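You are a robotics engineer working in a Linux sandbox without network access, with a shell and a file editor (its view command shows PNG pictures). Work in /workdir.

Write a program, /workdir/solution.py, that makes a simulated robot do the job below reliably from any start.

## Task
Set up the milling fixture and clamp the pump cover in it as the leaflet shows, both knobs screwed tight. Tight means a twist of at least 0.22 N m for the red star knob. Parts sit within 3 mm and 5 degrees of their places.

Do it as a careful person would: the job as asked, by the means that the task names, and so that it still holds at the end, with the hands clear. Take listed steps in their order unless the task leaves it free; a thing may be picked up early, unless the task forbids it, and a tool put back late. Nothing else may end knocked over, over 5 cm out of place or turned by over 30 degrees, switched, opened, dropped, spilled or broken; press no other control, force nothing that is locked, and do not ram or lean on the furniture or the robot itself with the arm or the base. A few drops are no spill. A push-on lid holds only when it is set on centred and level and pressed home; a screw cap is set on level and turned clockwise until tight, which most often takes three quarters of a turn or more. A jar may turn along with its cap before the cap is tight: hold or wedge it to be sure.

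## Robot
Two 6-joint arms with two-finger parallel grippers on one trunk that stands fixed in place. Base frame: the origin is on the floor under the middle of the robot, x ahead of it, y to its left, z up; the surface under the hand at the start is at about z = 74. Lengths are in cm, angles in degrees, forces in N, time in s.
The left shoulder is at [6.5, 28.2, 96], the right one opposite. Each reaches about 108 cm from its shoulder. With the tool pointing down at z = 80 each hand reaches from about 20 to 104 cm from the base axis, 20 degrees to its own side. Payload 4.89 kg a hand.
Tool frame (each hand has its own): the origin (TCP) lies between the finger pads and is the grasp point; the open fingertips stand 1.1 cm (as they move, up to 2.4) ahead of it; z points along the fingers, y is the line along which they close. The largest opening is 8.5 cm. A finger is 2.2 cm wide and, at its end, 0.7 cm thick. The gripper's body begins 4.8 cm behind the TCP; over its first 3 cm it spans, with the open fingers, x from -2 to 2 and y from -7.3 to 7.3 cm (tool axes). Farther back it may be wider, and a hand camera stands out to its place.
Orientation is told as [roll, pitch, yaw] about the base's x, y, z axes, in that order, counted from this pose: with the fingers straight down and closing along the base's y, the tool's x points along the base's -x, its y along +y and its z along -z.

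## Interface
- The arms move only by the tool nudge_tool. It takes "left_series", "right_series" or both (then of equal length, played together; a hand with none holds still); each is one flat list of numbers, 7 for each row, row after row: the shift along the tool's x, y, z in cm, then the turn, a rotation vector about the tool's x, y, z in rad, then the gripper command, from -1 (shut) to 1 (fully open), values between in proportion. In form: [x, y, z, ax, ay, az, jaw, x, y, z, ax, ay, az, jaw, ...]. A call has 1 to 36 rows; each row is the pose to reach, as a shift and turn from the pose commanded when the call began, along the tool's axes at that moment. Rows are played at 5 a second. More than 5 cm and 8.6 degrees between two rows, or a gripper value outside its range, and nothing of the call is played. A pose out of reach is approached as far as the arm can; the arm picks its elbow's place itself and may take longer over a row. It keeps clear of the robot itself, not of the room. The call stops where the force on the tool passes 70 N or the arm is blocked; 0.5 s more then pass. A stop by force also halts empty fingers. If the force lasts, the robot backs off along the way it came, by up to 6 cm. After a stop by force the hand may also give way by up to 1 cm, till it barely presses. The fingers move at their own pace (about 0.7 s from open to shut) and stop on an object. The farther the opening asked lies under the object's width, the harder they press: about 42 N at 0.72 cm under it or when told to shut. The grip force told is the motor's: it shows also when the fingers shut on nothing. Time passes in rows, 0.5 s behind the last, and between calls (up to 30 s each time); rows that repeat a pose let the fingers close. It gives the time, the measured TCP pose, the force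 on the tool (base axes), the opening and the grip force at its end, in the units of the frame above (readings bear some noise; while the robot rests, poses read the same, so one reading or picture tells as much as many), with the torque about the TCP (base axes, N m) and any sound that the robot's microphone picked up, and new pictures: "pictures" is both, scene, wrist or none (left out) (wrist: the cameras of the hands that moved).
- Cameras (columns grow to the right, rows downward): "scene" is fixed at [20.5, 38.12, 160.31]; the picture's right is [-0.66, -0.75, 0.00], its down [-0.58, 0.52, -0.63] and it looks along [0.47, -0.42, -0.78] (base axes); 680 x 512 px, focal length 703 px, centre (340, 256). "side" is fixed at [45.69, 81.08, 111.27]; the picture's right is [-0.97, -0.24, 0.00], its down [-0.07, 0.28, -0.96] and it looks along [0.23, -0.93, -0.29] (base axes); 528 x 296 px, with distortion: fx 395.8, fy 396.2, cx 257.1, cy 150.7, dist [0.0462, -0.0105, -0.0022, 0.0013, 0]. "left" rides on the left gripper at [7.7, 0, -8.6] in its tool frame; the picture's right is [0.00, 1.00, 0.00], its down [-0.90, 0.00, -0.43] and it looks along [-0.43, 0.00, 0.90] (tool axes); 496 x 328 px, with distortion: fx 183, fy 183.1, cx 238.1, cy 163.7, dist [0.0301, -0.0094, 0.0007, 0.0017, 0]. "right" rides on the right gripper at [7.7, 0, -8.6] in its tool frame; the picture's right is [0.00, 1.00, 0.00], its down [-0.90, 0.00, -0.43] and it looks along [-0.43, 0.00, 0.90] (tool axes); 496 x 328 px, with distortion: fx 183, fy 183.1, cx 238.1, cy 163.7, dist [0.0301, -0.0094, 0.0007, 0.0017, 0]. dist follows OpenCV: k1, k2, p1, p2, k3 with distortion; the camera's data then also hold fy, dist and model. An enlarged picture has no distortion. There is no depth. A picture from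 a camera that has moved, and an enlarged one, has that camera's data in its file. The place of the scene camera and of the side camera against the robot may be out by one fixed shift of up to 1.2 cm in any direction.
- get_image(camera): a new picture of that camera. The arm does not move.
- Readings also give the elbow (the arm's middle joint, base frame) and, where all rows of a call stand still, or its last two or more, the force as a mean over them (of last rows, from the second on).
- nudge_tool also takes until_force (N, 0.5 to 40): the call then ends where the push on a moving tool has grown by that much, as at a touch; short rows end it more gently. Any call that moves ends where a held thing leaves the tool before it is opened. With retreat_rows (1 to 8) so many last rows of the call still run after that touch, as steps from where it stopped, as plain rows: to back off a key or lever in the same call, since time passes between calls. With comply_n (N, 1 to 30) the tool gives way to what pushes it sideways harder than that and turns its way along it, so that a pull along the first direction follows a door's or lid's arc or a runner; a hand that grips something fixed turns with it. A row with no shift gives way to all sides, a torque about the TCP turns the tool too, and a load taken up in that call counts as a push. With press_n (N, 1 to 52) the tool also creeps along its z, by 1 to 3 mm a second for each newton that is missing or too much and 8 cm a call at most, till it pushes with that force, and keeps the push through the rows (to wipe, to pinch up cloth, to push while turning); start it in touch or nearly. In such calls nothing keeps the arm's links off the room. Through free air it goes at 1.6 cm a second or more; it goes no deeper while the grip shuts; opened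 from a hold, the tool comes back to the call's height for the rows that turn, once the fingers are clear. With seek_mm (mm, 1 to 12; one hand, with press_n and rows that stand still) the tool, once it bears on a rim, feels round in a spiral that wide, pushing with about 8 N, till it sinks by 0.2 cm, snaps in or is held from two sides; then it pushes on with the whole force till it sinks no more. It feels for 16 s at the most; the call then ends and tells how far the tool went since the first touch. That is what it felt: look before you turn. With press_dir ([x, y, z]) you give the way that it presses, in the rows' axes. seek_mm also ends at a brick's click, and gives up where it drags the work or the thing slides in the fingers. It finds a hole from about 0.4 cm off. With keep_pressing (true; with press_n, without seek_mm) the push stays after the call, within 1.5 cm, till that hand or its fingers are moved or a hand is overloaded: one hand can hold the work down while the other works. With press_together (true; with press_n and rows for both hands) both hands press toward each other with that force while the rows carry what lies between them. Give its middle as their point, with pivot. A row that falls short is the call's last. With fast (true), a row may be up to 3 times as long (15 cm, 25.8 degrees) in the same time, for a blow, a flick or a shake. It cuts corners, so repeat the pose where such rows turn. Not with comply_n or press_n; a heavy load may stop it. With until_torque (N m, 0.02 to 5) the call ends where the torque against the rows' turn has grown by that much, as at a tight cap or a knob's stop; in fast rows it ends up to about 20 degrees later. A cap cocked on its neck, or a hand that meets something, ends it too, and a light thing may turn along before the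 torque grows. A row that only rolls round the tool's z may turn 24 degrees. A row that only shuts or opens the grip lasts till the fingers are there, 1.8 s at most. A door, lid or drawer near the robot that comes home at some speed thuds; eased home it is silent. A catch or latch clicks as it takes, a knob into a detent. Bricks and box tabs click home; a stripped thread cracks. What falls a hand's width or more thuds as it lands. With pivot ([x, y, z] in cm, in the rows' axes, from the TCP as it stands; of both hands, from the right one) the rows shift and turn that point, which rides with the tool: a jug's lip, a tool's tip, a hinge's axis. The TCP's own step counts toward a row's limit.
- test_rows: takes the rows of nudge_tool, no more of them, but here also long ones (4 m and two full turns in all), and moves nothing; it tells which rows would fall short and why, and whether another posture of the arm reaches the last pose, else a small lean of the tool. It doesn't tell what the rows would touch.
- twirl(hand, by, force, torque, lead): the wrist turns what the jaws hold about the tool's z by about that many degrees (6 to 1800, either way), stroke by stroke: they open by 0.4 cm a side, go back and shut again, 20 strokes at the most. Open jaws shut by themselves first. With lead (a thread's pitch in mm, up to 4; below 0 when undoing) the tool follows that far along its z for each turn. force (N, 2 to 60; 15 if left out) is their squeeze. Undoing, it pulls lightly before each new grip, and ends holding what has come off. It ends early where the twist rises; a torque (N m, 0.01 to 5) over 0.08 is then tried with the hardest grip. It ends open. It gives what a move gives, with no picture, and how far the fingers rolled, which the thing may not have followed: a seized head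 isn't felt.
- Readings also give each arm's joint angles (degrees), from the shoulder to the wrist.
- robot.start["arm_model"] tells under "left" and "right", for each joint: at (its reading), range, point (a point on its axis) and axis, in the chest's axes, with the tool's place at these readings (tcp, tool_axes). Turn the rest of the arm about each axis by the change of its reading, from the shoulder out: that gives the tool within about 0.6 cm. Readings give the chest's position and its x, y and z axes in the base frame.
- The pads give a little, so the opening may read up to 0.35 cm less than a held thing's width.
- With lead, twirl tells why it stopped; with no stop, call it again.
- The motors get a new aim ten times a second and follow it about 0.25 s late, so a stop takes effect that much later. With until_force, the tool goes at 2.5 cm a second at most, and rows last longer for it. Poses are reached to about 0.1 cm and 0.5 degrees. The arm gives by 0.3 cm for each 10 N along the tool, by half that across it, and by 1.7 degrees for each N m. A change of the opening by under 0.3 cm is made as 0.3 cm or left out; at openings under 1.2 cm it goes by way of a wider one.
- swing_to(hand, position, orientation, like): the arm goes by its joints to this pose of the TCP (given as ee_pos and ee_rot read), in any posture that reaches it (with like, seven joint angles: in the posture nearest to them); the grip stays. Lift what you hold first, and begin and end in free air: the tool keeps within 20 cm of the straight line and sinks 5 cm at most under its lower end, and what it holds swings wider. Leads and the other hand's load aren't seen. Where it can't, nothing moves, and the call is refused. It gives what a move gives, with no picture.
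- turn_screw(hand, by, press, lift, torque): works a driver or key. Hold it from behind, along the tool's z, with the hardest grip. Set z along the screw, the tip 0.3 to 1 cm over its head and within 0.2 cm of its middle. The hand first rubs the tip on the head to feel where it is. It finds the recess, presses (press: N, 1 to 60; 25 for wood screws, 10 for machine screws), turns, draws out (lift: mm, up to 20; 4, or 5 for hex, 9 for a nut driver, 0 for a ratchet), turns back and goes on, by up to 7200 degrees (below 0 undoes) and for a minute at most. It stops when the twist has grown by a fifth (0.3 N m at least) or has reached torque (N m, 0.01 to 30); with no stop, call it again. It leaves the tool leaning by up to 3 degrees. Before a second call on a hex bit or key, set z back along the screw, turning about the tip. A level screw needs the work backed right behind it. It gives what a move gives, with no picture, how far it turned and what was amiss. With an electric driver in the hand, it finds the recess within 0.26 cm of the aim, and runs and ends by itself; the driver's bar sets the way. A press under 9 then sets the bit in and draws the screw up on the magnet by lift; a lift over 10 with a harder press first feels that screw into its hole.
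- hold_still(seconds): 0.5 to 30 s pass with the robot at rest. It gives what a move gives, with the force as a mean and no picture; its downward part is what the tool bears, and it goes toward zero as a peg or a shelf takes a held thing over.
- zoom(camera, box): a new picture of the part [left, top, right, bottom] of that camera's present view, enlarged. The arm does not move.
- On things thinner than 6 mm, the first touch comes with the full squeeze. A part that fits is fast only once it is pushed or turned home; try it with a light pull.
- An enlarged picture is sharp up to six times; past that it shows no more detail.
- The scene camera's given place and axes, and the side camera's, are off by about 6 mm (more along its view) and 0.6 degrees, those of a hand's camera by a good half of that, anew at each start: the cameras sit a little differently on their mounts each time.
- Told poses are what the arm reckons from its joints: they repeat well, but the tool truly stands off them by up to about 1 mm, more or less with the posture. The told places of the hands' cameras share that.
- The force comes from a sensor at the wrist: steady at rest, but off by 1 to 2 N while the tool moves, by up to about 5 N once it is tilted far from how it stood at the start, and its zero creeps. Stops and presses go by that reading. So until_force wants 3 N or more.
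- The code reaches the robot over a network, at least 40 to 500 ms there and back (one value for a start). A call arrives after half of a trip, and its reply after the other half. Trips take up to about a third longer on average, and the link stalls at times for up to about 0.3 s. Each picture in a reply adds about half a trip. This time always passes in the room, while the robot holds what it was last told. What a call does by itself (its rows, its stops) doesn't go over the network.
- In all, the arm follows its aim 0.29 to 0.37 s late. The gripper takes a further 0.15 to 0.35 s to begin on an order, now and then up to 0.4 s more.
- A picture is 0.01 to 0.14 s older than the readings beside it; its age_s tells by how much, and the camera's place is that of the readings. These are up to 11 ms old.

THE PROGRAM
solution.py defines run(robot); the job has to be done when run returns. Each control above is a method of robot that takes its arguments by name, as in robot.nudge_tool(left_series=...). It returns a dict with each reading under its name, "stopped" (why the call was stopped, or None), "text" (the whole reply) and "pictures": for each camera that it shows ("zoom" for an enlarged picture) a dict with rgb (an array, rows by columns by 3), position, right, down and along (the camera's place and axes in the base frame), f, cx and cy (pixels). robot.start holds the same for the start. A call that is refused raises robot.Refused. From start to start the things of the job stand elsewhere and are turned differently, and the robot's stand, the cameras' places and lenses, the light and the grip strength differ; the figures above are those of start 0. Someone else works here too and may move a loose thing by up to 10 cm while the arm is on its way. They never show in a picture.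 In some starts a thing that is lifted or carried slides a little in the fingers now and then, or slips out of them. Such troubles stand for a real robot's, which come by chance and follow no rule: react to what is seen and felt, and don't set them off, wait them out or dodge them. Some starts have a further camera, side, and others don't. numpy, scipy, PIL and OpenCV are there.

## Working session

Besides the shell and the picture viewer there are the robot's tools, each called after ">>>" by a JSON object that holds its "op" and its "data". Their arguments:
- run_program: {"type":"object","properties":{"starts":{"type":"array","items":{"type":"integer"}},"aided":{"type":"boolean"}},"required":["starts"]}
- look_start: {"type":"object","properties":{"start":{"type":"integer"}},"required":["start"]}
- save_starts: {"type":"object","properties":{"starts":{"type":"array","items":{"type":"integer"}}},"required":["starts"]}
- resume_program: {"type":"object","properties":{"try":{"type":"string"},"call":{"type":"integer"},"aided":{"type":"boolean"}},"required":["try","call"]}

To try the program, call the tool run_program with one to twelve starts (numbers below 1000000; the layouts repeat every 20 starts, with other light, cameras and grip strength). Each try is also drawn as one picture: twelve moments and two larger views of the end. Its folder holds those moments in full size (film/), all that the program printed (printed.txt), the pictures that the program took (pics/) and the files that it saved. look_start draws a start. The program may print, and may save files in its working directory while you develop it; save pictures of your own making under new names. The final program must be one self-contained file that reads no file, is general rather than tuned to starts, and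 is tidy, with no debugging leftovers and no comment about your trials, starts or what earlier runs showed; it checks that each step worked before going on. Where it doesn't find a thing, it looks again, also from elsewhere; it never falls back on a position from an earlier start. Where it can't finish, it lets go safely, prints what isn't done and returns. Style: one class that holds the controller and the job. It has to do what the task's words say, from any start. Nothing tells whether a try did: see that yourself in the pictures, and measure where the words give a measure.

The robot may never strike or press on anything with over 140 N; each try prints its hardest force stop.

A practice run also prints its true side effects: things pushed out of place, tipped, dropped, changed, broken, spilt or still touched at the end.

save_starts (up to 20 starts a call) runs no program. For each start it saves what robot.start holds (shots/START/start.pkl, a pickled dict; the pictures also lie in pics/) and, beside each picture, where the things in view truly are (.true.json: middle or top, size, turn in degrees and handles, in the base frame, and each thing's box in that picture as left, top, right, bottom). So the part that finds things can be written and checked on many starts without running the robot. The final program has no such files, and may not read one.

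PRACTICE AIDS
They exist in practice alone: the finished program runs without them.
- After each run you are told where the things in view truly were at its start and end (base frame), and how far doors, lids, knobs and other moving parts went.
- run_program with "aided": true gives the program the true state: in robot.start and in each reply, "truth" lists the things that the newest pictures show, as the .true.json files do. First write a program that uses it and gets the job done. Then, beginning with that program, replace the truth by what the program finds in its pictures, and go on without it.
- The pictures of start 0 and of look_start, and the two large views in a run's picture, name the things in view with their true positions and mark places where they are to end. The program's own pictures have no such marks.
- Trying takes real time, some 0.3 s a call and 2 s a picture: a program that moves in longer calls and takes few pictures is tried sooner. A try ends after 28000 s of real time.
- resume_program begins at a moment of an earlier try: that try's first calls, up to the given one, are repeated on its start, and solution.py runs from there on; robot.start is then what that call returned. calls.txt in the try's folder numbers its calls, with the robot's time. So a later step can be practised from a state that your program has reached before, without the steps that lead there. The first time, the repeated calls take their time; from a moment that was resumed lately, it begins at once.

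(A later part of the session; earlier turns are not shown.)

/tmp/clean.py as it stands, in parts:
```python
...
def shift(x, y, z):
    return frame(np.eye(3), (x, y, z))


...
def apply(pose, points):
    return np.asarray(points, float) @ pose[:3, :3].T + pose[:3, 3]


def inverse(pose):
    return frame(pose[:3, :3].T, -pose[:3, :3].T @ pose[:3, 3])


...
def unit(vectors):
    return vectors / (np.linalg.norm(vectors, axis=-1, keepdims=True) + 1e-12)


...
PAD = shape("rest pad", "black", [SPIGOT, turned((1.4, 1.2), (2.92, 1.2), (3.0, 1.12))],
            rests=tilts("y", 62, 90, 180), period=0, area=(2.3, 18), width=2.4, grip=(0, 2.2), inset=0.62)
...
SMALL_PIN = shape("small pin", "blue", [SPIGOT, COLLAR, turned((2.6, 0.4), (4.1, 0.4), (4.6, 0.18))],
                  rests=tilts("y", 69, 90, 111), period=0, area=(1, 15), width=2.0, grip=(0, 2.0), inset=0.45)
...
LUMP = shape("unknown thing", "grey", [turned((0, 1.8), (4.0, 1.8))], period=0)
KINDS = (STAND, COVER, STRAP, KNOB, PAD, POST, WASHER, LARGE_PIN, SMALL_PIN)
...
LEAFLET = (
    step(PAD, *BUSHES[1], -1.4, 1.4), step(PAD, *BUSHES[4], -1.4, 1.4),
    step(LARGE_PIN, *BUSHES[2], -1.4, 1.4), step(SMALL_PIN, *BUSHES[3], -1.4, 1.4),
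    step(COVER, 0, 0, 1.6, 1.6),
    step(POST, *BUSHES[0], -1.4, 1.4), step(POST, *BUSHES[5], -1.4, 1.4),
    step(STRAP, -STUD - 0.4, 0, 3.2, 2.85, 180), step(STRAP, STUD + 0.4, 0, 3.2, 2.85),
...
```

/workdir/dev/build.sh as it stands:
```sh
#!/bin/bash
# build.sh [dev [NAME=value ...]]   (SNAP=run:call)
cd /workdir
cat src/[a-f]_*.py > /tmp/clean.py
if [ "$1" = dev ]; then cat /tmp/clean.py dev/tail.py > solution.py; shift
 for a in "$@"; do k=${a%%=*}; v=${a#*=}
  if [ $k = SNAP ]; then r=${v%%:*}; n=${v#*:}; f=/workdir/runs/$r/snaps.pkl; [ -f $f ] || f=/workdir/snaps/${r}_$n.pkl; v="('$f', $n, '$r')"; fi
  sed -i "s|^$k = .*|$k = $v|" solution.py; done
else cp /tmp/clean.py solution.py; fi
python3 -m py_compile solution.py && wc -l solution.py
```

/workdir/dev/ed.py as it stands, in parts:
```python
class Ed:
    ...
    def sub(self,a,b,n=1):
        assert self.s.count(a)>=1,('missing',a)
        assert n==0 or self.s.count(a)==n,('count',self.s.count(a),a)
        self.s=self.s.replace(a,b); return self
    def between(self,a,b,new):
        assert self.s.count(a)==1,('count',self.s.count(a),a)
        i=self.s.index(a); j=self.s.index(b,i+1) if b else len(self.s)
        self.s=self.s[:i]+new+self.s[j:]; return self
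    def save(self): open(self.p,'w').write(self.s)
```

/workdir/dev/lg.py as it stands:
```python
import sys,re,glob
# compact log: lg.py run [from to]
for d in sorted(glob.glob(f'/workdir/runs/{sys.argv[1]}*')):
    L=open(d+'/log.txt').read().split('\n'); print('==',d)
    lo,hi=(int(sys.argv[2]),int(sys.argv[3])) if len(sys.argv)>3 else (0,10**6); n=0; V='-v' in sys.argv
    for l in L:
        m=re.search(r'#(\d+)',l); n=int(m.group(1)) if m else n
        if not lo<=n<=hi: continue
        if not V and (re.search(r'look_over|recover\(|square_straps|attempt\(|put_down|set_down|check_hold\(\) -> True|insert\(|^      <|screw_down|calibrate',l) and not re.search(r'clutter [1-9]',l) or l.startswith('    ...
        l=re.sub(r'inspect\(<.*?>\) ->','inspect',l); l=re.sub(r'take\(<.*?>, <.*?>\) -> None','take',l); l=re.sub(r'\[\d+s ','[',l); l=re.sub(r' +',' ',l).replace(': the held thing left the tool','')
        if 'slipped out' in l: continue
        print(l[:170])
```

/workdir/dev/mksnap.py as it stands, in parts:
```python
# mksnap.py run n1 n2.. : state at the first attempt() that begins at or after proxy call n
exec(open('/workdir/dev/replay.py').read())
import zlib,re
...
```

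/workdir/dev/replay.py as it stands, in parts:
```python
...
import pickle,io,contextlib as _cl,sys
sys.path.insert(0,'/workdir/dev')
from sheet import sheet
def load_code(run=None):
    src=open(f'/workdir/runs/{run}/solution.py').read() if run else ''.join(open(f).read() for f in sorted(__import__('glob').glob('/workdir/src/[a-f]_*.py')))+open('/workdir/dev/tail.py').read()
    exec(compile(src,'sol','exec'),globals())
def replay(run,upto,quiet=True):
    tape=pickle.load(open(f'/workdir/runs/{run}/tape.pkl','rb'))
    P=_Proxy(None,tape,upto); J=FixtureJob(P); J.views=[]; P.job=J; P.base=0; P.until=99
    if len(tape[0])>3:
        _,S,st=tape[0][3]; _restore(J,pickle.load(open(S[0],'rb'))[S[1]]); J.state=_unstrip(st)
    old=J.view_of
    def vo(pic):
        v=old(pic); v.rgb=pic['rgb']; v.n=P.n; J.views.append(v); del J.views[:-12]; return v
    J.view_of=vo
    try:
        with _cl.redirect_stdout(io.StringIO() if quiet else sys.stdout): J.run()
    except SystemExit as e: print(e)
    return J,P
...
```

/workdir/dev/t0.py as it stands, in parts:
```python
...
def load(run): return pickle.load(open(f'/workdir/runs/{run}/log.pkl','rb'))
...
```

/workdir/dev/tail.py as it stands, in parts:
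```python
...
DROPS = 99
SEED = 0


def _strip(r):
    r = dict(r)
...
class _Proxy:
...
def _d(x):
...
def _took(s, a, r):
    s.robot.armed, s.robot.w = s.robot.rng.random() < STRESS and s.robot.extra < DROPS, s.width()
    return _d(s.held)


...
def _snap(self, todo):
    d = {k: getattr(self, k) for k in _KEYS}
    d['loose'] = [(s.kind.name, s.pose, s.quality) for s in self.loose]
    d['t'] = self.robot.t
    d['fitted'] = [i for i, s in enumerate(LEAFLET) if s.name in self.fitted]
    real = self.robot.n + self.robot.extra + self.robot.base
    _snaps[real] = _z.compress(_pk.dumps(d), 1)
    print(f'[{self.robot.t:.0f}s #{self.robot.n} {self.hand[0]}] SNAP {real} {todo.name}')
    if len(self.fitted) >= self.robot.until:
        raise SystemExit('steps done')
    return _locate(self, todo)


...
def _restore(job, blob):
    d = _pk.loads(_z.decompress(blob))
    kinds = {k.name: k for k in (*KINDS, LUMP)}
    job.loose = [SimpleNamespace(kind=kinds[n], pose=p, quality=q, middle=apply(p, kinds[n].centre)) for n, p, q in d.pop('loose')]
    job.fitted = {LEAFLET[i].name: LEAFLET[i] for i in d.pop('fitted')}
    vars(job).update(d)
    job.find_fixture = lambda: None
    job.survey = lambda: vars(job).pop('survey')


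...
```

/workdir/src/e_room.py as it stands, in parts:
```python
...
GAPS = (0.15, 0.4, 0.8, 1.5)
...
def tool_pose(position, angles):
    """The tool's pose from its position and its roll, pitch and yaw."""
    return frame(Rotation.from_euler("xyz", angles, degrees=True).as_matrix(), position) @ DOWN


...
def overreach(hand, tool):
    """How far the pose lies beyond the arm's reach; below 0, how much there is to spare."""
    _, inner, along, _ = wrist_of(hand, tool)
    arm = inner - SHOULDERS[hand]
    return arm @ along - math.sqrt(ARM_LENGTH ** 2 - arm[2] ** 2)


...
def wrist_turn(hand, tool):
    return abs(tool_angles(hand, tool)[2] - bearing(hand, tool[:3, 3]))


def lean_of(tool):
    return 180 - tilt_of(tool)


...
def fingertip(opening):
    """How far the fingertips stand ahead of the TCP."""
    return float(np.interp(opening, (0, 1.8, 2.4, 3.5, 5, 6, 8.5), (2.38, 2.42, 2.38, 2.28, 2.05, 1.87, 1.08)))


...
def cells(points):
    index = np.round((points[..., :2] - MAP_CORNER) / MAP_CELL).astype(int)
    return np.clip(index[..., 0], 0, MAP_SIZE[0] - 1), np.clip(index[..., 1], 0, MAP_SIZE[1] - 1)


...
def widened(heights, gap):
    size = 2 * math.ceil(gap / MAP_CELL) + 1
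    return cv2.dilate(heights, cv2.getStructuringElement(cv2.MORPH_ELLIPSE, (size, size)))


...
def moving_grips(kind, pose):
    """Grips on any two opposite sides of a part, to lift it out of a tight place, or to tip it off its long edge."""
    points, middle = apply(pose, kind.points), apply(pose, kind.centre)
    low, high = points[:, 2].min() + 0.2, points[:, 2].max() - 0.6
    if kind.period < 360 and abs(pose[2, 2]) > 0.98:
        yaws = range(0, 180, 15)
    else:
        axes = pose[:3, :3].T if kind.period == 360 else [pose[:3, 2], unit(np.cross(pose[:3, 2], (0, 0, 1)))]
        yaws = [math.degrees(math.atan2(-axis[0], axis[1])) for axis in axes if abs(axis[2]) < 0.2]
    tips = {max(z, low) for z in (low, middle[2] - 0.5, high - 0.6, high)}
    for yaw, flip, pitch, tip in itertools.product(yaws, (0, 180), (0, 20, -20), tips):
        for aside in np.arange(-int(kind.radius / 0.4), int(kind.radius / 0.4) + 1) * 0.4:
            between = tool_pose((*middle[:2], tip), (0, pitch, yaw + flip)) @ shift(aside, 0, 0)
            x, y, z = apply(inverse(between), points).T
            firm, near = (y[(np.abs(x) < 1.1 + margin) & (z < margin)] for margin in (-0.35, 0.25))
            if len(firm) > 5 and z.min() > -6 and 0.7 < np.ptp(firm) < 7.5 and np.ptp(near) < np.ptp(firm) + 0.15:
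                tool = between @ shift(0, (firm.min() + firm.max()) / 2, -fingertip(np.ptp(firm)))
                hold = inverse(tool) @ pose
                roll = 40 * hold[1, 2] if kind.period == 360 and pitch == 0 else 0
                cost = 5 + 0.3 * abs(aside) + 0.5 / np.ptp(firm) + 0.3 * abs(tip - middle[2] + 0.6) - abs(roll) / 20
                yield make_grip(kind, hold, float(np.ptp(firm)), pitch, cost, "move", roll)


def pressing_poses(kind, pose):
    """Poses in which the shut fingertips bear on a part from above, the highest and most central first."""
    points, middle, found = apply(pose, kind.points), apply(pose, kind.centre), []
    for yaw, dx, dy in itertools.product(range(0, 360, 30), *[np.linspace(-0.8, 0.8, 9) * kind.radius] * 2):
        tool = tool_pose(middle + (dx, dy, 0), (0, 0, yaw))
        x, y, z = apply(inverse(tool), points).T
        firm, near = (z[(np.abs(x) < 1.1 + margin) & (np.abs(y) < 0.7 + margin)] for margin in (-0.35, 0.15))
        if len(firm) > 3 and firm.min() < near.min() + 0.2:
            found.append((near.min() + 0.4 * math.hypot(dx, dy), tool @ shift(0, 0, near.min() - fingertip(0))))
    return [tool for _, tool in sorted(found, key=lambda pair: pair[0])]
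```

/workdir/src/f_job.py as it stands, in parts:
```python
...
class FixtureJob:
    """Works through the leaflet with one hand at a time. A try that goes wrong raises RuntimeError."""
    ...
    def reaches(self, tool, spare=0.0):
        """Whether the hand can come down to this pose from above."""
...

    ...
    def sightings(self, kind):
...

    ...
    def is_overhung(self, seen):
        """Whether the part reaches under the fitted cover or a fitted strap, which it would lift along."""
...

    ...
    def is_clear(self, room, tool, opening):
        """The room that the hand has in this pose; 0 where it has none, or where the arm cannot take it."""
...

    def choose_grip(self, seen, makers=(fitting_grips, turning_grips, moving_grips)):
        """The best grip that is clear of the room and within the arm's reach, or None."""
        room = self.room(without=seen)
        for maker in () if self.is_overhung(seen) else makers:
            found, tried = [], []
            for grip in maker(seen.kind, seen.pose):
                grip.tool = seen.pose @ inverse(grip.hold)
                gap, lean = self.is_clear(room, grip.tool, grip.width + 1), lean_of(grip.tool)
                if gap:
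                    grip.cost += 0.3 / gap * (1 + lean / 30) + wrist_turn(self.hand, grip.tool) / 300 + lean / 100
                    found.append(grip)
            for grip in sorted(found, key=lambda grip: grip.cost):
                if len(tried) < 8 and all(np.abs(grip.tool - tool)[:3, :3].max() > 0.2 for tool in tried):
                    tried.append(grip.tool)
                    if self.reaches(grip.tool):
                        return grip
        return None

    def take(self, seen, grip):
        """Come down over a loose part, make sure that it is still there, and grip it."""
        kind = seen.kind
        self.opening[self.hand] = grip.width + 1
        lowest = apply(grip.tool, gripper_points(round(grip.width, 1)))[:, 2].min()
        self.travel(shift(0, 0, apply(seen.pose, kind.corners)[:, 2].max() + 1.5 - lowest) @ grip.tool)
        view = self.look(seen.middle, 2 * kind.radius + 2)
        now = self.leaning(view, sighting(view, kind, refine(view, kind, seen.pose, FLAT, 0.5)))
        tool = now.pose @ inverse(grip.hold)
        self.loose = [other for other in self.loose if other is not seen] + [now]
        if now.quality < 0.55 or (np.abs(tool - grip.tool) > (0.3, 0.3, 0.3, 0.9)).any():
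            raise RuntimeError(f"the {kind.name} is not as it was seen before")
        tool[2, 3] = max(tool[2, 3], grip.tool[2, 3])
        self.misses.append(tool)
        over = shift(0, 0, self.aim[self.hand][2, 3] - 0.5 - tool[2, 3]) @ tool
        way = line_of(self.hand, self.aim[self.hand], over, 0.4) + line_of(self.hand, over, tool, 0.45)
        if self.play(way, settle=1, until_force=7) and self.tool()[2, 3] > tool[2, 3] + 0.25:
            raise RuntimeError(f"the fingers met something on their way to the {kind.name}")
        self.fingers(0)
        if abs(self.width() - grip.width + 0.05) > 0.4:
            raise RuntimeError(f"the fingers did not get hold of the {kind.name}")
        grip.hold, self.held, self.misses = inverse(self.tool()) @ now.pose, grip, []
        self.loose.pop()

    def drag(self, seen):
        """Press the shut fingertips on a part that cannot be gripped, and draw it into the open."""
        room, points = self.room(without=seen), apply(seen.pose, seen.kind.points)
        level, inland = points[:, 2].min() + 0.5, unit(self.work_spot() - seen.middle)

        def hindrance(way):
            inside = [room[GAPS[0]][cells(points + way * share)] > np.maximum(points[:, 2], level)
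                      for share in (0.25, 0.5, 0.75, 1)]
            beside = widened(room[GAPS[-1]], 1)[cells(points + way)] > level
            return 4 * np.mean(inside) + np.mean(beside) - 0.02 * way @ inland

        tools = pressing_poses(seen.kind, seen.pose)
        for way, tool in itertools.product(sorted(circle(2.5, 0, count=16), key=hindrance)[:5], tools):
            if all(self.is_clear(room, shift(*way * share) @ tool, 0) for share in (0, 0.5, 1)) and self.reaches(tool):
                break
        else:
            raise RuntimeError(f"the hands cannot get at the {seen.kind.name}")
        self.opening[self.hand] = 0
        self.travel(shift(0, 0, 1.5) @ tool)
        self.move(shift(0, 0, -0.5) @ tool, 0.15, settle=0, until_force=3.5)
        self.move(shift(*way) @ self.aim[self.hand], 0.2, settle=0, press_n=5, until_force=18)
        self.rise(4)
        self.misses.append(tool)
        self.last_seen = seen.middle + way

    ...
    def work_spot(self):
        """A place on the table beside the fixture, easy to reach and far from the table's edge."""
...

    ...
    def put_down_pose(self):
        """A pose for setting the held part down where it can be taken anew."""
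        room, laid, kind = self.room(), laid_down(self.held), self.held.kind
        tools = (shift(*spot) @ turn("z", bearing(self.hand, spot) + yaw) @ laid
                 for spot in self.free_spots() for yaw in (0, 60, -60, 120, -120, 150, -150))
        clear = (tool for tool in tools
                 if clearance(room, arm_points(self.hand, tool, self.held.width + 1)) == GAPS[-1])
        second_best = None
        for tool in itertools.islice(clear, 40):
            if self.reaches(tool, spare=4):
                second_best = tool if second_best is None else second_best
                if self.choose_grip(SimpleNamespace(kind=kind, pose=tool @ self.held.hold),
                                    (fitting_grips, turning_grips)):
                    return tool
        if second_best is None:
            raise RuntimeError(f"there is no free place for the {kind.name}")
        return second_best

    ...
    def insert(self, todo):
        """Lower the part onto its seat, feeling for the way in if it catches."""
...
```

>>> {"op": "resume_program", "data": {"try": "014_start41", "call": 135}}

```text
start 41: the program ran to its end; ended at 1085 s after 307 calls; force stops 0; side effects: none; picture: runs/016_start41/film.png
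truly, at the start (base frame, cm): rest pad middle [76.9, 24.3, 75.5], turned 146.0 degrees; heel post middle [79.0, 29.3, 76.3], turned 22.0 degrees; rest pad middle [74.5, 6.2, 75.5], turned 42.0 degrees; heel post middle [43.7, 13.7, 76.3], turned -149.0 degrees; large locating pin middle [78.5, 12.5, 76.3], turned -170.0 degrees; small locating pin middle [48.2, 29.0, 76.3], turned -95.0 degrees; aluminium pump cover middle [47.1, -5.9, 74.8], turned -145.0 degrees; strap clamp middle [75.5, -3.9, 74.6], turned -52.0 degrees; thick washer middle [74.7, -19.6, 74.4], turned -74.0 degrees; strap clamp middle [63.3, -21.5, 74.6], turned 169.0 degrees; thick washer middle [71.0, -29.5, 74.4], turned -111.0 degrees; red star knob middle [82.3, -34.4, 75.1], turned 77.0 degrees; red star knob middle [69.5, -39.9, 75.1], turned -148.0 degrees; white pin stand middle [61.5, 28.0, 75.0], turned -90.0 degrees
truly, at the end (base frame, cm): rest pad middle [62.5, -5.4, 77.5], turned 177.0 degrees; heel post middle [79.0, 29.3, 76.3], turned 22.0 degrees; rest pad middle [62.5, 5.4, 77.5], turned -38.0 degrees; heel post middle [43.7, 13.7, 76.3], turned -149.0 degrees; large locating pin middle [61.7, 2.0, 78.3], turned 117.0 degrees; small locating pin middle [63.4, -2.2, 78.3], turned 55.0 degrees; aluminium pump cover middle [47.1, -5.9, 74.8], turned -145.0 degrees; strap clamp middle [75.5, -3.9, 74.6], turned -52.0 degrees; thick washer middle [74.7, -19.6, 74.4], turned -74.0 degrees; strap clamp middle [63.3, -21.5, 74.6], turned 169.0 degrees; thick washer middle [71.0, -29.5, 74.4], turned -111.0 degrees; red star knob middle [82.3, -34.4, 75.1], turned 77.0 degrees; red star knob middle [69.5, -39.9, 75.1], turned -148.0 degrees; leaflet middle [93.4, 3.8, 87.3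], turned -83.0 degrees; white pin stand middle [61.5, 28.0, 75.0], turned -90.0 degrees
```

>>> {"op": "resume_program", "data": {"try": "014_start44", "call": 647}}

```text
start 44: the program ran to its end; ended at 1811 s after 101 calls; force stops 0; side effects: none; picture: runs/017_start44/film.png
truly, at the start (base frame, cm): rest pad middle [70.4, 13.5, 75.5], turned 92.0 degrees; heel post middle [39.4, 5.5, 76.3], turned -123.0 degrees; rest pad middle [69.9, 25.8, 75.5], turned 128.0 degrees; heel post middle [48.9, 5.5, 76.3], turned 72.0 degrees; large locating pin middle [72.3, 2.3, 76.3], turned -145.0 degrees; small locating pin middle [36.9, 32.6, 76.3], turned -118.0 degrees; aluminium pump cover middle [36.4, -7.6, 74.8], turned -84.0 degrees; strap clamp middle [61.9, -41.2, 74.6], turned 158.0 degrees; thick washer middle [71.9, -8.6, 74.4], turned -7.0 degrees; strap clamp middle [63.6, -30.0, 74.6], turned 88.0 degrees; thick washer middle [47.9, -24.4, 74.4], turned 143.0 degrees; red star knob middle [63.6, -20.2, 75.1], turned 38.0 degrees; red star knob middle [48.2, -8.1, 75.1], turned 121.0 degrees; white pin stand middle [56.5, 28.0, 75.0], turned -90.0 degrees; leaflet middle [90.2, 3.2, 87.3], turned -91.0 degrees
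truly, at the end (base frame, cm): rest pad middle [57.5, 5.5, 77.5], turned 15.0 degrees; heel post middle [57.5, -11.8, 78.3], turned -178.0 degrees; rest pad middle [57.5, -5.4, 77.5], turned 49.0 degrees; heel post middle [57.5, 11.8, 78.3], turned -17.0 degrees; large locating pin middle [56.7, 2.0, 78.3], turned 77.0 degrees; small locating pin middle [58.4, -2.2, 78.3], turned -156.0 degrees; aluminium pump cover middle [57.6, 0.0, 79.8], turned -90.0 degrees; strap clamp middle [57.6, -9.1, 81.2], turned -90.0 degrees; thick washer middle [57.6, 8.6, 82.2], turned 62.0 degrees; strap clamp middle [57.6, 9.1, 81.2], turned 90.0 degrees; thick washer middle [57.5, -8.6, 82.2], turned -128.0 degrees; red star knob middle [57.5, -8.6, 83.7], turned 80.0 degrees; red star knob middle [57.5, 8.6, 83.7], turned -176.0 degrees; white pin stand middle [56.5, 28.0, 75.0], turned -90.0 degrees
```

>>> {"op": "resume_program", "data": {"try": "014_start55", "call": 461}}

```text
start 55: the program ran to its end; ended at 1413 s after 112 calls; force stops 0; side effects: none; picture: runs/018_start55/film.png
truly, at the start (base frame, cm): rest pad middle [82.3, 15.8, 75.5], turned 89.0 degrees; heel post middle [85.0, -14.2, 76.3], turned -36.0 degrees; rest pad middle [70.1, 12.2, 75.5], turned -80.0 degrees; heel post middle [53.4, 8.2, 76.3], turned 169.0 degrees; large locating pin middle [58.7, 17.0, 76.3], turned -79.0 degrees; small locating pin middle [57.9, -0.2, 76.3], turned 179.0 degrees; aluminium pump cover middle [58.1, -11.3, 74.8], turned 37.0 degrees; strap clamp middle [80.6, -48.3, 74.6], turned -157.0 degrees; thick washer middle [76.1, -33.9, 74.4], turned -18.0 degrees; strap clamp middle [51.4, -29.0, 74.6], turned -36.0 degrees; thick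 washer middle [58.1, -24.1, 74.4], turned 104.0 degrees; red star knob middle [78.1, -26.3, 75.1], turned -3.0 degrees; red star knob middle [67.2, -41.3, 75.1], turned 136.0 degrees; white pin stand middle [71.5, 23.0, 75.0], turned -90.0 degrees
truly, at the end (base frame, cm): rest pad middle [72.5, 0.5, 77.5], turned -58.0 degrees; heel post middle [72.5, -16.8, 78.3], turned 47.0 degrees; rest pad middle [72.5, -10.3, 77.5], turned -12.0 degrees; heel post middle [72.5, 6.9, 78.3], turned 98.0 degrees; large locating pin middle [71.7, -3.0, 78.3], turned -163.0 degrees; small locating pin middle [73.4, -7.2, 78.3], turned 108.0 degrees; aluminium pump cover middle [72.6, -5.0, 79.8], turned -90.0 degrees; strap clamp middle [72.6, -14.1, 81.2], turned -90.0 degrees; thick washer middle [72.5, -13.6, 82.2], turned -104.0 degrees; strap clamp middle [72.6, 3.9, 81.2], turned 90.0 degrees; thick washer middle [72.6, 3.6, 82.2], turned 77.0 degrees; red star knob middle [72.5, 3.6, 83.7], turned 41.0 degrees; red star knob middle [67.2, -41.3, 75.1], turned 136.0 degrees; white pin stand middle [71.5, 23.0, 75.0], turned -90.0 degrees; leaflet middle [103.7, 3.5, 87.3], turned -100.0 degrees
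```

>>> {"op": "resume_program", "data": {"try": "014_start52", "call": 345}}

```text
start 52: the program ran to its end; ended at 1306 s after 162 calls; force stops 0; side effects: none; picture: runs/019_start52/film.png
truly, at the start (base frame, cm): rest pad middle [72.1, 16.7, 75.5], turned -160.0 degrees; heel post middle [45.9, 23.3, 76.3], turned -18.0 degrees; rest pad middle [45.9, 3.0, 75.5], turned -69.0 degrees; heel post middle [75.8, -8.9, 76.3], turned -59.0 degrees; large locating pin middle [41.0, 1.0, 76.3], turned 45.0 degrees; small locating pin middle [56.1, 34.1, 76.3], turned 35.0 degrees; aluminium pump cover middle [47.5, -14.3, 74.8], turned 56.0 degrees; strap clamp middle [64.6, -41.0, 74.6], turned -55.0 degrees; thick washer middle [43.0, -38.1, 74.4], turned -64.0 degrees; strap clamp middle [66.6, -27.8, 74.6], turned 8.0 degrees; thick washer middle [38.9, -23.6, 74.4], turned -98.0 degrees; red star knob middle [71.1, -46.1, 75.1], turned 85.0 degrees; red star knob middle [75.2, -18.4, 75.1], turned 127.0 degrees; white pin stand middle [61.5, 23.0, 75.0], turned -90.0 degrees
truly, at the end (base frame, cm): rest pad middle [62.5, 0.4, 77.5], turned 121.0 degrees; heel post middle [45.9, 23.3, 76.3], turned -18.0 degrees; rest pad middle [98.4, -35.1, 75.2], turned 0.0 degrees; heel post middle [75.8, -8.9, 76.3], turned -59.0 degrees; large locating pin middle [41.0, 1.0, 76.3], turned 45.0 degrees; small locating pin middle [56.1, 34.1, 76.3], turned 35.0 degrees; aluminium pump cover middle [47.5, -14.3, 74.8], turned 56.0 degrees; strap clamp middle [64.6, -41.0, 74.6], turned -55.0 degrees; thick washer middle [43.0, -38.1, 74.4], turned -64.0 degrees; strap clamp middle [66.7, -27.8, 74.6], turned 8.0 degrees; thick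 washer middle [38.9, -23.6, 74.4], turned -98.0 degrees; red star knob middle [71.1, -46.1, 75.1], turned 85.0 degrees; red star knob middle [75.2, -18.4, 75.1], turned 127.0 degrees; white pin stand middle [61.5, 23.0, 75.0], turned -90.0 degrees
```

>>> {"op": "resume_program", "data": {"try": "014_start48", "call": 453}}

```text
start 48: the program ran to its end; ended at 1237 s after 61 calls; force stops 0; side effects: none; picture: runs/020_start48/film.png
truly, at the start (base frame, cm): rest pad middle [92.1, 18.8, 75.5], turned 15.0 degrees; heel post middle [78.0, 38.1, 76.3], turned -27.0 degrees; rest pad middle [61.7, -15.0, 75.5], turned 75.0 degrees; heel post middle [88.8, 10.7, 76.3], turned -145.0 degrees; large locating pin middle [80.7, 32.7, 76.3], turned -103.0 degrees; small locating pin middle [61.2, 16.2, 76.3], turned 65.0 degrees; aluminium pump cover middle [55.2, 4.8, 74.8], turned -82.0 degrees; strap clamp middle [87.8, -23.6, 74.6], turned -116.0 degrees; thick washer middle [50.5, -41.9, 74.4], turned -18.0 degrees; strap clamp middle [67.4, -37.5, 74.6], turned 106.0 degrees; thick washer middle [59.5, -8.5, 74.4], turned 50.0 degrees; red star knob middle [84.4, -11.4, 75.1], turned 143.0 degrees; red star knob middle [95.6, -40.7, 75.1], turned 21.0 degrees; white pin stand middle [71.5, 23.0, 75.0], turned -90.0 degrees
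truly, at the end (base frame, cm): rest pad middle [72.5, 0.4, 77.5], turned 103.0 degrees; heel post middle [78.0, 38.1, 76.3], turned -27.0 degrees; rest pad middle [72.5, -10.3, 77.5], turned -100.0 degrees; heel post middle [88.8, 10.7, 76.3], turned -145.0 degrees; large locating pin middle [71.7, -3.0, 78.3], turned -16.0 degrees; small locating pin middle [73.4, -7.2, 78.3], turned -31.0 degrees; aluminium pump cover middle [55.2, 4.8, 74.8], turned -82.0 degrees; strap clamp middle [87.8, -23.6, 74.6], turned -116.0 degrees; thick washer middle [50.5, -41.9, 74.4], turned -18.0 degrees; strap clamp middle [67.4, -37.5, 74.6], turned 106.0 degrees; thick washer middle [59.5, -8.5, 74.4], turned 50.0 degrees; red star knob middle [84.4, -11.4, 75.1], turned 143.0 degrees; red star knob middle [95.6, -40.7, 75.1], turned 21.0 degrees; leaflet middle [104.2, -6.6, 87.3], turned -89.0 degrees; white pin stand middle [71.5, 23.0, 75.0], turned -90.0 degrees
```

```bash
cd /workdir; for r in 016 017 018 019 020; do python3 dev/lg.py $r | head -36; done
```

```text
== /workdir/runs/016_start41
('/workdir/snaps/014_start41_135.pkl', 135, '014_start41')
[#0 l] SNAP 135 small pin (right)
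 [#4 r] inspect <small pin [63.62 -2.3 77.91] tilt 103 yaw 151 q 0.89> 
[#5 l] SNAP 140 small pin (right)
 [#9 r] inspect <small pin [63.62 -2.33 77.92] tilt 103 yaw 151 q 0.88> 
[#9 r] drag(<small pin [63.62 -2.33 77.92] tilt 103 yaw 151 q 0.88>) ...
 #13 {'press_n': 5, 'until_force': 18} rows 13 pos [65.42, -4.1, 80.58] F [0.0, 0.2, 0.4] Tz 0.0 w 0.0 
 [#18 r] on_seat(small pin (right), 0) -> None 
[#18 r] SNAP 153 small pin (right)
 [#21 r] inspect <small pin [63.6 -2.3 77.93] tilt 103 yaw 152 q 0.89> 
[#22 l] SNAP 157 small pin (right)
 [#26 r] inspect <small pin [63.59 -2.31 77.94] tilt 103 yaw 152 q 0.89> 
[#26 r] drag(<small pin [63.59 -2.31 77.94] tilt 103 yaw 152 q 0.89>) ...
 #30 {'press_n': 5, 'until_force': 18} rows 13 pos [65.38, -4.1, 80.23] F [-0.1, 0.3, -0.4] Tz -0.01 w 0.0 
 [#35 r] on_seat(small pin (right), 0) -> None 
[#35 r] SNAP 170 small pin (right)
 [#38 r] inspect <small pin [63.52 -2.28 77.95] tilt 103 yaw 155 q 0.89> 
[#39 l] SNAP 174 small pin (right)
 [#43 r] inspect <small pin [63.55 -2.31 77.96] tilt 103 yaw 155 q 0.88> 
[#43 r] drag(<small pin [63.55 -2.31 77.96] tilt 103 yaw 155 q 0.88>) ...
 #47 {'press_n': 5, 'until_force': 18} rows 13 pos [65.3, -4.05, 80.47] F [-0.2, 0.8, 3.9] Tz -0.01 w 0.0 
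 [#52 r] on_seat(small pin (right), 0) -> None 
[#52 r] SNAP 187 small pin (right)
 [#55 r] inspect <small pin [63.6 -2.29 77.97] tilt 103 yaw 155 q 0.90> 
[#56 l] SNAP 191 small pin (right)
 [#60 r] inspect <small pin [63.62 -2.28 77.98] tilt 103 yaw 155 q 0.89> 
[#60 r] drag(<small pin [63.62 -2.28 77.98] tilt 103 yaw 155 q 0.89>) ...
 #64 {'press_n': 5, 'until_force': 18} rows 13 pos [65.39, -4.04, 80.54] F [-0.5, 0.8, 3.2] Tz 0.0 w 0.0 
 [#69 r] on_seat(small pin (right), 0) -> None 
[#69 r] SNAP 204 small pin (right)
 [#72 r] inspect <small pin [63.61 -2.29 77.99] tilt 103 yaw 155 q 0.89> 
[#73 l] SNAP 208 small pin (right)
 [#77 r] inspect <small pin [63.62 -2.29 78. ] tilt 103 yaw 155 q 0.90> 
[#77 r] drag(<small pin [63.62 -2.29 78. ] tilt 103 yaw 155 q 0.90>) ...
 #81 {'press_n': 5, 'until_force': 18} rows 13 pos [65.41, -4.07, 80.6] F [-0.2, 0.2, 0.4] Tz -0.01 w 0.0 
== /workdir/runs/017_start44
('/workdir/snaps/014_start44_647.pkl', 647, '014_start44')
[#0 l] SNAP 647 star knob (right)
 [#4 r] inspect <star knob [55.76 -9.33 78.82] tilt 52 yaw -175 q 0.77> 
[#5 l] SNAP 652 star knob (right)
 [#9 r] inspect <star knob [55.77 -9.34 78.84] tilt 52 yaw -175 q 0.78> 
[#9 r] drag(<star knob [55.77 -9.34 78.84] tilt 52 yaw -175 q 0.78>) ...
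 #13 {'press_n': 5, 'until_force': 18} rows 13 pos [52.64, -8.61, 82.62] F [0.9, 0.2, 2.2] Tz 0.03 w 0.0 
 [#18 r] on_seat(strap (right), 0) -> <strap [57.63 -9.03 81.33] tilt 0 yaw -90 q 0.69> 
[#18 r] SNAP 665 star knob (right)
 [#21 r] inspect <star knob [ 54.64 -10. 79.05] tilt 90 yaw -157 q 0.78> 
 [#26 r] take <grip turn at [ 52.74 -10.78 80.13] lean 35 yaw 22 pitch 55 w 3.5 cost 4.3>
[#36 r] SNAP 683 star knob (right)
 [#39 r] inspect <star knob [ 54.06 -24.06 75.21] tilt 0 yaw 43 q 0.90> 
 [#44 r] take <grip fit at [ 54.06 -24.06 77.11] lean 0 yaw -11 pitch 0 w 3.5 cost 0.3>
 #49 {'press_n': 6} rows 27 pos [57.43, -8.64, 86.39] F [-5.3, -1.6, 6.9] Tz 0.04 w 3.32 
 [#50 r] thread_takes() -> True 
 [#97 r] on_seat(star knob (right)) -> <star knob [57.55 -8.56 83.77] tilt 0 yaw -46 q 0.86> 
END t 1811.2 calls 101 cpu 12

== /workdir/runs/018_start55
('/workdir/snaps/014_start55_461.pkl', 461, '014_start55')
[#0 r] SNAP 461 star knob (left)
[#2 r] comb(star knob) ...
 [#7 r] inspect <star knob [ 75.3 -13.59 78.71] tilt 51 yaw 171 q 0.74> 
[#8 l] SNAP 469 star knob (left)
 [#12 r] inspect <star knob [ 75.31 -13.6 78.72] tilt 51 yaw 171 q 0.69> 
[#12 r] drag(<star knob [ 75.31 -13.6 78.72] tilt 51 yaw 171 q 0.69>) ...
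 #16 {'press_n': 5, 'until_force': 18} rows 13 pos [77.6, -14.56, 82.3] F [-0.4, 1.0, 0.6] Tz -0.01 w 0.0 
 [#21 r] on_seat(strap (left), 0) -> <strap [72.63 3.86 81.37] tilt 1 yaw 90 q 0.69> 
 [#23 r] on_seat(strap (right), 0) -> <strap [ 72.63 -14.15 81.33] tilt 0 yaw -90 q 0.70> 
[#23 r] SNAP 484 star knob (left)
 [#26 r] inspect <star knob [ 76.26 -13.79 78.7 ] tilt 0 yaw 25 q 0.81> 
 [#31 r] take <grip move at [ 77.06 -13.86 80.47] lean 0 yaw 0 pitch 0 w 3.6 cost 5.8>
[#41 r] SNAP 502 star knob (left)
 [#44 r] inspect None 
Trying again: the star knob is no longer where it was.
 [#48 r] on_seat(strap (left), 0) -> <strap [72.64 3.87 81.4 ] tilt 1 yaw 90 q 0.70> 
 [#50 r] on_seat(strap (right), 0) -> <strap [ 72.63 -14.18 81.34] tilt 0 yaw -90 q 0.71> 
[#50 r] SNAP 511 star knob (left)
 [#53 r] inspect <star knob [ 66.05 -30.08 75.29] tilt 0 yaw 24 q 0.91> 
 [#58 r] take <grip fit at [ 66.05 -30.08 77.2 ] lean 0 yaw 6 pitch 0 w 3.5 cost 0.2>
 #63 {'press_n': 6} rows 27 pos [72.51, 3.64, 86.44] F [-5.3, 0.4, 6.3] Tz 0.03 w 3.31 
 [#64 r] thread_takes() -> True 
 [#112 r] on_seat(star knob (left)) -> <star knob [72.58 3.59 83.91] tilt 0 yaw -85 q 0.87> 
[#112 r] SNAP 573 star knob (right)
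Stopped: steps done
END t 1412.2 calls 112 cpu 46

== /workdir/runs/019_start52
('/workdir/snaps/014_start52_345.pkl', 345, '014_start52')
[#0 r] SNAP 345 rest pad (right)
 [#2 r] look_over([ 98.53 -35.24 75.18]) -> ns clutter 43
 [#3 r] inspect <rest pad [ 98.56 -35.23 75.17] tilt 90 yaw -92 q 0.73> 
[#3 r] SNAP 348 rest pad (right)
 [#5 r] look_over([ 98.56 -35.23 75.17]) -> ns clutter 43
 [#6 r] inspect <rest pad [ 98.51 -35.22 75.16] tilt 90 yaw -93 q 0.77> 
[#6 r] drag(<rest pad [ 98.51 -35.22 75.16] tilt 90 yaw -93 q 0.77>) ...
Trying again: the hands cannot get at the rest pad.
[#8 r] SNAP 353 rest pad (right)
 [#10 r] look_over([ 98.51 -35.22 75.16]) -> ns clutter 43
 [#11 r] inspect <rest pad [ 98.56 -35.22 75.15] tilt 90 yaw -93 q 0.74> 
[#11 r] SNAP 356 rest pad (right)
 [#13 r] look_over([ 98.56 -35.22 75.15]) -> ns clutter 43
 [#14 r] inspect <rest pad [ 98.58 -35.22 75.14] tilt 90 yaw -93 q 0.73> 
[#14 r] drag(<rest pad [ 98.58 -35.22 75.14] tilt 90 yaw -93 q 0.73>) ...
Trying again: the hands cannot get at the rest pad.
[#16 r] SNAP 361 rest pad (right)
 [#18 r] look_over([ 98.58 -35.22 75.14]) -> ns clutter 43
 [#19 r] inspect <rest pad [ 98.54 -35.22 75.18] tilt 90 yaw -99 q 0.74> 
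[#19 r] SNAP 364 rest pad (right)
 [#21 r] look_over([ 98.54 -35.22 75.18]) -> ns clutter 43
 [#22 r] inspect <rest pad [ 98.57 -35.24 75.17] tilt 90 yaw -94 q 0.73> 
[#22 r] drag(<rest pad [ 98.57 -35.24 75.17] tilt 90 yaw -94 q 0.73>) ...
Trying again: the hands cannot get at the rest pad.
[#24 r] SNAP 369 rest pad (right)
 [#26 r] look_over([ 98.57 -35.24 75.17]) -> ns clutter 43
 [#27 r] inspect <rest pad [ 98.58 -35.23 75.16] tilt 90 yaw -93 q 0.73> 
[#27 r] SNAP 372 rest pad (right)
 [#29 r] look_over([ 98.58 -35.23 75.16]) -> ns clutter 43
 [#30 r] inspect <rest pad [ 98.58 -35.22 75.15] tilt 90 yaw -93 q 0.73> 
[#30 r] drag(<rest pad [ 98.58 -35.22 75.15] tilt 90 yaw -93 q 0.73>) ...
Trying again: the hands cannot get at the rest pad.
[#32 r] SNAP 377 rest pad (right)
 [#34 r] look_over([ 98.58 -35.22 75.15]) -> ns clutter 43
== /workdir/runs/020_start48
('/workdir/snaps/014_start48_453.pkl', 453, '014_start48')
[#0 r] SNAP 453 small pin (right)
[#3 l] comb(small pin) ...
 [#9 l] look_over([55.17 4.81 74.07]) -> ns clutter 15
 [#13 l] look_over([54.58 6.72 77.95]) -> ns clutter 20
 [#14 l] inspect <small pin [55.15 6.85 76.64] tilt 111 yaw -177 q 0.61> 
 [#19 l] take <grip turn at [54.9 6.83 78.35] lean 1 yaw 3 pitch -20 w 2.0 cost 4.3>
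 [#23 l] check_hold() -> False <[1.9 0.02 0.93] tilt 70.1 yaw -0.2>
[#28 l] SNAP 481 small pin (right)
 [#31 l] inspect <small pin [59.9 17.46 75.2 ] tilt 90 yaw -9 q 0.85> 
 [#36 l] take <grip turn at [60.17 17.41 76.82] lean 40 yaw -10 pitch -50 w 2.0 cost 3.0>
[#46 l] SNAP 499 small pin (right)
 [#49 l] inspect <small pin [56.93 21.04 76.41] tilt 1 yaw -8 q 0.82> 
 [#54 l] take <grip fit at [56.9 21.04 78.07] lean 1 yaw -11 pitch 0 w 2.0 cost 0.2>
 [#61 l] on_seat(small pin (right)) -> <small pin [73.33 -7.22 78.21] tilt 0 yaw -90 q 0.92> 
[#61 l] SNAP 514 pump cover (middle)
Stopped: steps done
END t 1236.8 calls 61 cpu 64
Exception ignored on flushing sys.stdout:
BrokenPipeError: [Errno 32] Broken pipe
```

```bash
cd /workdir; python3 - <<'E'
import sys; sys.path.insert(0,'/workdir/dev')
from ed import Ed
e=Ed('e_room.py')
e.sub("for aside in np.arange(-int(kind.radius / 0.4), int(kind.radius / 0.4) + 1) * 0.4:","for aside in np.linspace(-1, 1, 2 * int(kind.radius / 0.4) + 3) * (kind.radius + 0.1):")
e.between("def pressing_poses(",None,'''def pressing_poses(kind, pose):
    """Poses in which the shut fingertips bear on a part from above, the highest and most central first."""
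    points, middle, found = apply(pose, kind.points), apply(pose, kind.centre), []
    offsets = np.linspace(-0.8, 0.8, 9) * kind.radius
    for pitch, yaw, dx, dy in itertools.product((0, 25, -25), range(0, 360, 30), offsets, offsets):
        tool = tool_pose(middle + (dx, dy, 0), (0, pitch, yaw))
        x, y, z = apply(inverse(tool), points).T
        firm, near = (z[(np.abs(x) < 1.1 + margin) & (np.abs(y) < 0.7 + margin)] for margin in (-0.35, 0.15))
        if len(firm) > 3 and firm.min() < near.min() + 0.2:
            tool = tool @ shift(0, 0, near.min() - fingertip(0))
            found.append((near.min() + 0.4 * math.hypot(dx, dy) + abs(pitch) / 10, tool))
    return [tool for _, tool in sorted(found, key=lambda pair: pair[0])]


''')
e.save()
e=Ed('f_job.py')
e.between("    def choose_grip(","    def take(",'''    def choose_grip(self, seen, to_move=True):
        """The best grip that is clear of the room and within the arm's reach, or None."""
        room = self.room(without=seen)
        choices = [(fitting_grips, 1.0), (turning_grips, 1.0), *[(moving_grips, 1.0), (moving_grips, 0.5)] * to_move]
        for maker, spare in [] if self.is_overhung(seen) else choices:
            found, tried = [], []
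            for grip in maker(seen.kind, seen.pose):
                grip.tool, grip.opening = seen.pose @ inverse(grip.hold), grip.width + spare
                gap, lean = self.is_clear(room, grip.tool, grip.opening), lean_of(grip.tool)
                if gap:
                    grip.cost += 0.3 / gap * (1 + lean / 30) + wrist_turn(self.hand, grip.tool) / 300 + lean / 100
                    found.append(grip)
            for grip in sorted(found, key=lambda grip: grip.cost):
                if len(tried) < 8 and all(np.abs(grip.tool - tool)[:3, :3].max() > 0.2 for tool in tried):
                    tried.append(grip.tool)
                    if self.reaches(grip.tool):
                        return grip
        return None

''')
e.sub("        self.opening[self.hand] = grip.width + 1\n","        self.opening[self.hand] = grip.opening\n")
e.sub('''                if self.choose_grip(SimpleNamespace(kind=kind, pose=tool @ self.held.hold),
                                    (fitting_grips, turning_grips)):''','''                if self.choose_grip(SimpleNamespace(kind=kind, pose=tool @ self.held.hold), to_move=False):''')
e.sub('''            beside = widened(room[GAPS[-1]], 1)[cells(points + way)] > level
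''','''            beside = crowded[cells(points + way)] > level
''')
e.sub('''        level, inland = points[:, 2].min() + 0.5, unit(self.work_spot() - seen.middle)
''','''        level, inland = points[:, 2].min() + 0.5, unit(self.work_spot() - seen.middle)
        crowded = widened(room[GAPS[-1]], 1)
''')
e.save()
t=open('/workdir/dev/tail.py').read()
t=t.replace("SEED = 0\n","SEED = 0\nONLY = ''\nTMAX = 1e9\n")
t=t.replace("and s.robot.extra < DROPS,","and s.robot.extra < DROPS and (not ONLY or s.held.purpose == 'fit' and s.held.kind.name.split()[-1] in ONLY),")
t=t.replace("    if len(self.fitted) >= self.robot.until:\n        raise SystemExit('steps done')","    if len(self.fitted) >= self.robot.until or self.robot.t > TMAX:\n        raise SystemExit('steps done' if self.robot.t < TMAX else 'time up')")
open('/workdir/dev/tail.py','w').write(t)
E
cat > /tmp/o.py <<'E'
exec(open('/workdir/dev/replay.py').read())
import time
def state(run,n):
    "job state of an older run at proxy call n, moved into the present code"
    load_code(run); J0,P0=replay(run,n)
    load_code(); tape=pickle.load(open(f'/workdir/runs/{run}/tape.pkl','rb'))
    P=_Proxy(None,tape,0); J=FixtureJob(P); kinds={k.name:k for k in (*KINDS,LUMP)}
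    for k,v in vars(J0).items():
        if k not in ('robot','view_of','survey','find_fixture'): setattr(J,k,v)
    for s in J.loose: s.kind=kinds[s.kind.name]
    J.fitted={s.name:s for s in LEAFLET if s.name in J0.fitted}
    J.reaches=lambda tool,spare=0: overreach(J.hand,shift(0,0,8)@tool)<-spare
    return J
E
python3 - <<'E'
exec(open('/tmp/o.py').read())
J=state('016_start41',4); s=J.sightings(SMALL_PIN)[0]; t=time.time(); print(_d(s),_d(J.choose_grip(s)),time.time()-t)
J=state('019_start52',3); s=J.sightings(PAD)[0]; t=time.time(); print(_d(s),_d(J.choose_grip(s)),time.time()-t)
J.travel=lambda g: print('travel',_d(g)); J.move=lambda g,*a,**k: print('move',_d(g)); J.rise=lambda z:0
t=time.time(); J.drag(s); print(J.last_seen,time.time()-t)
E
dev/build.sh dev STRESS=0.8 OVER=0.85 "ONLY='cover post'" STEPS=7 TMAX=1300 DROPS=9
```

```text
end of tape at 5 nudge_tool
<small pin [63.62 -2.3  77.91] tilt 103 yaw 151 q 0.89> None 0.5234959125518799
end of tape at 4 nudge_tool
<rest pad [ 98.56 -35.23  75.17] tilt 90 yaw -92 q 0.73> None 0.26064252853393555
[0s #0 r] drag(<rest pad [ 98.56 -35.23  75.17] tilt 90 yaw -92 q 0.73>) ...
travel <[ 97.47 -36.08  80.29] tilt 155.0 yaw -150.0>
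move <[ 97.47 -36.08  78.29] tilt 155.0 yaw -150.0>
move <[ 94.16 -32.69  93.  ] tilt 179.8 yaw 179.9>
[ 97.6  -32.92  75.17] 0.4019019603729248
1773 solution.py
```

```bash
cd /workdir && ls && wc -l src/*.py solution.py && tail -30 solution.py
```

```text
__pycache__
dev
pics
runs
shots
snaps
solution.py
src
start0
    67 src/a_head.py
   135 src/b_shapes.py
   104 src/c_fit.py
   200 src/d_find.py
   229 src/e_room.py
   827 src/f_job.py
  1773 solution.py
  3335 total
        best.append((sum(np.linalg.norm(d['aim'][h][:3, 3] - robot.start[h + '_ee_pos']) for h in HANDS) + abs(d.get('t', robot.start['t'] + 0.3) - robot.start['t']), f, n))
    _, f, n = min(best)
    return f, n, f.split('/')[-1].rsplit('_', 1)[0]


def run(robot):
    global SNAP
    SNAP = _auto(robot) if robot.start['t'] > 1 else None
    snap = SNAP and _pk.load(open(SNAP[0], 'rb'))
    p = _Proxy(robot, _pk.load(open(f'/workdir/runs/{SNAP[2]}/tape.pkl', 'rb'))[:1] if SNAP else None)
    p.base = SNAP[1] if SNAP else 0
    with open('log.txt', 'w') as f, contextlib.redirect_stdout(f):
        try:
            p.job = job = FixtureJob(p)
            if SNAP:
                _restore(job, snap[SNAP[1]])
                job.state = robot.start
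                p.log.append(('resume', SNAP, _strip(robot.start)))
                p.log[0], p.log[1:] = (*p.log[0], p.log[1]), []
            print(SNAP)
            p.until = len(job.fitted) + STEPS
            job.run()
        except SystemExit as e:
            print('Stopped:', e)
        except Exception:
            print(_tb.format_exc())
        finally:
            print('END t', p.t, 'calls', p.n, 'cpu', round(_time.process_time()))
            _pk.dump(p.log, open('tape.pkl', 'wb'))
            _pk.dump(_snaps, open('snaps.pkl', 'wb'))
```

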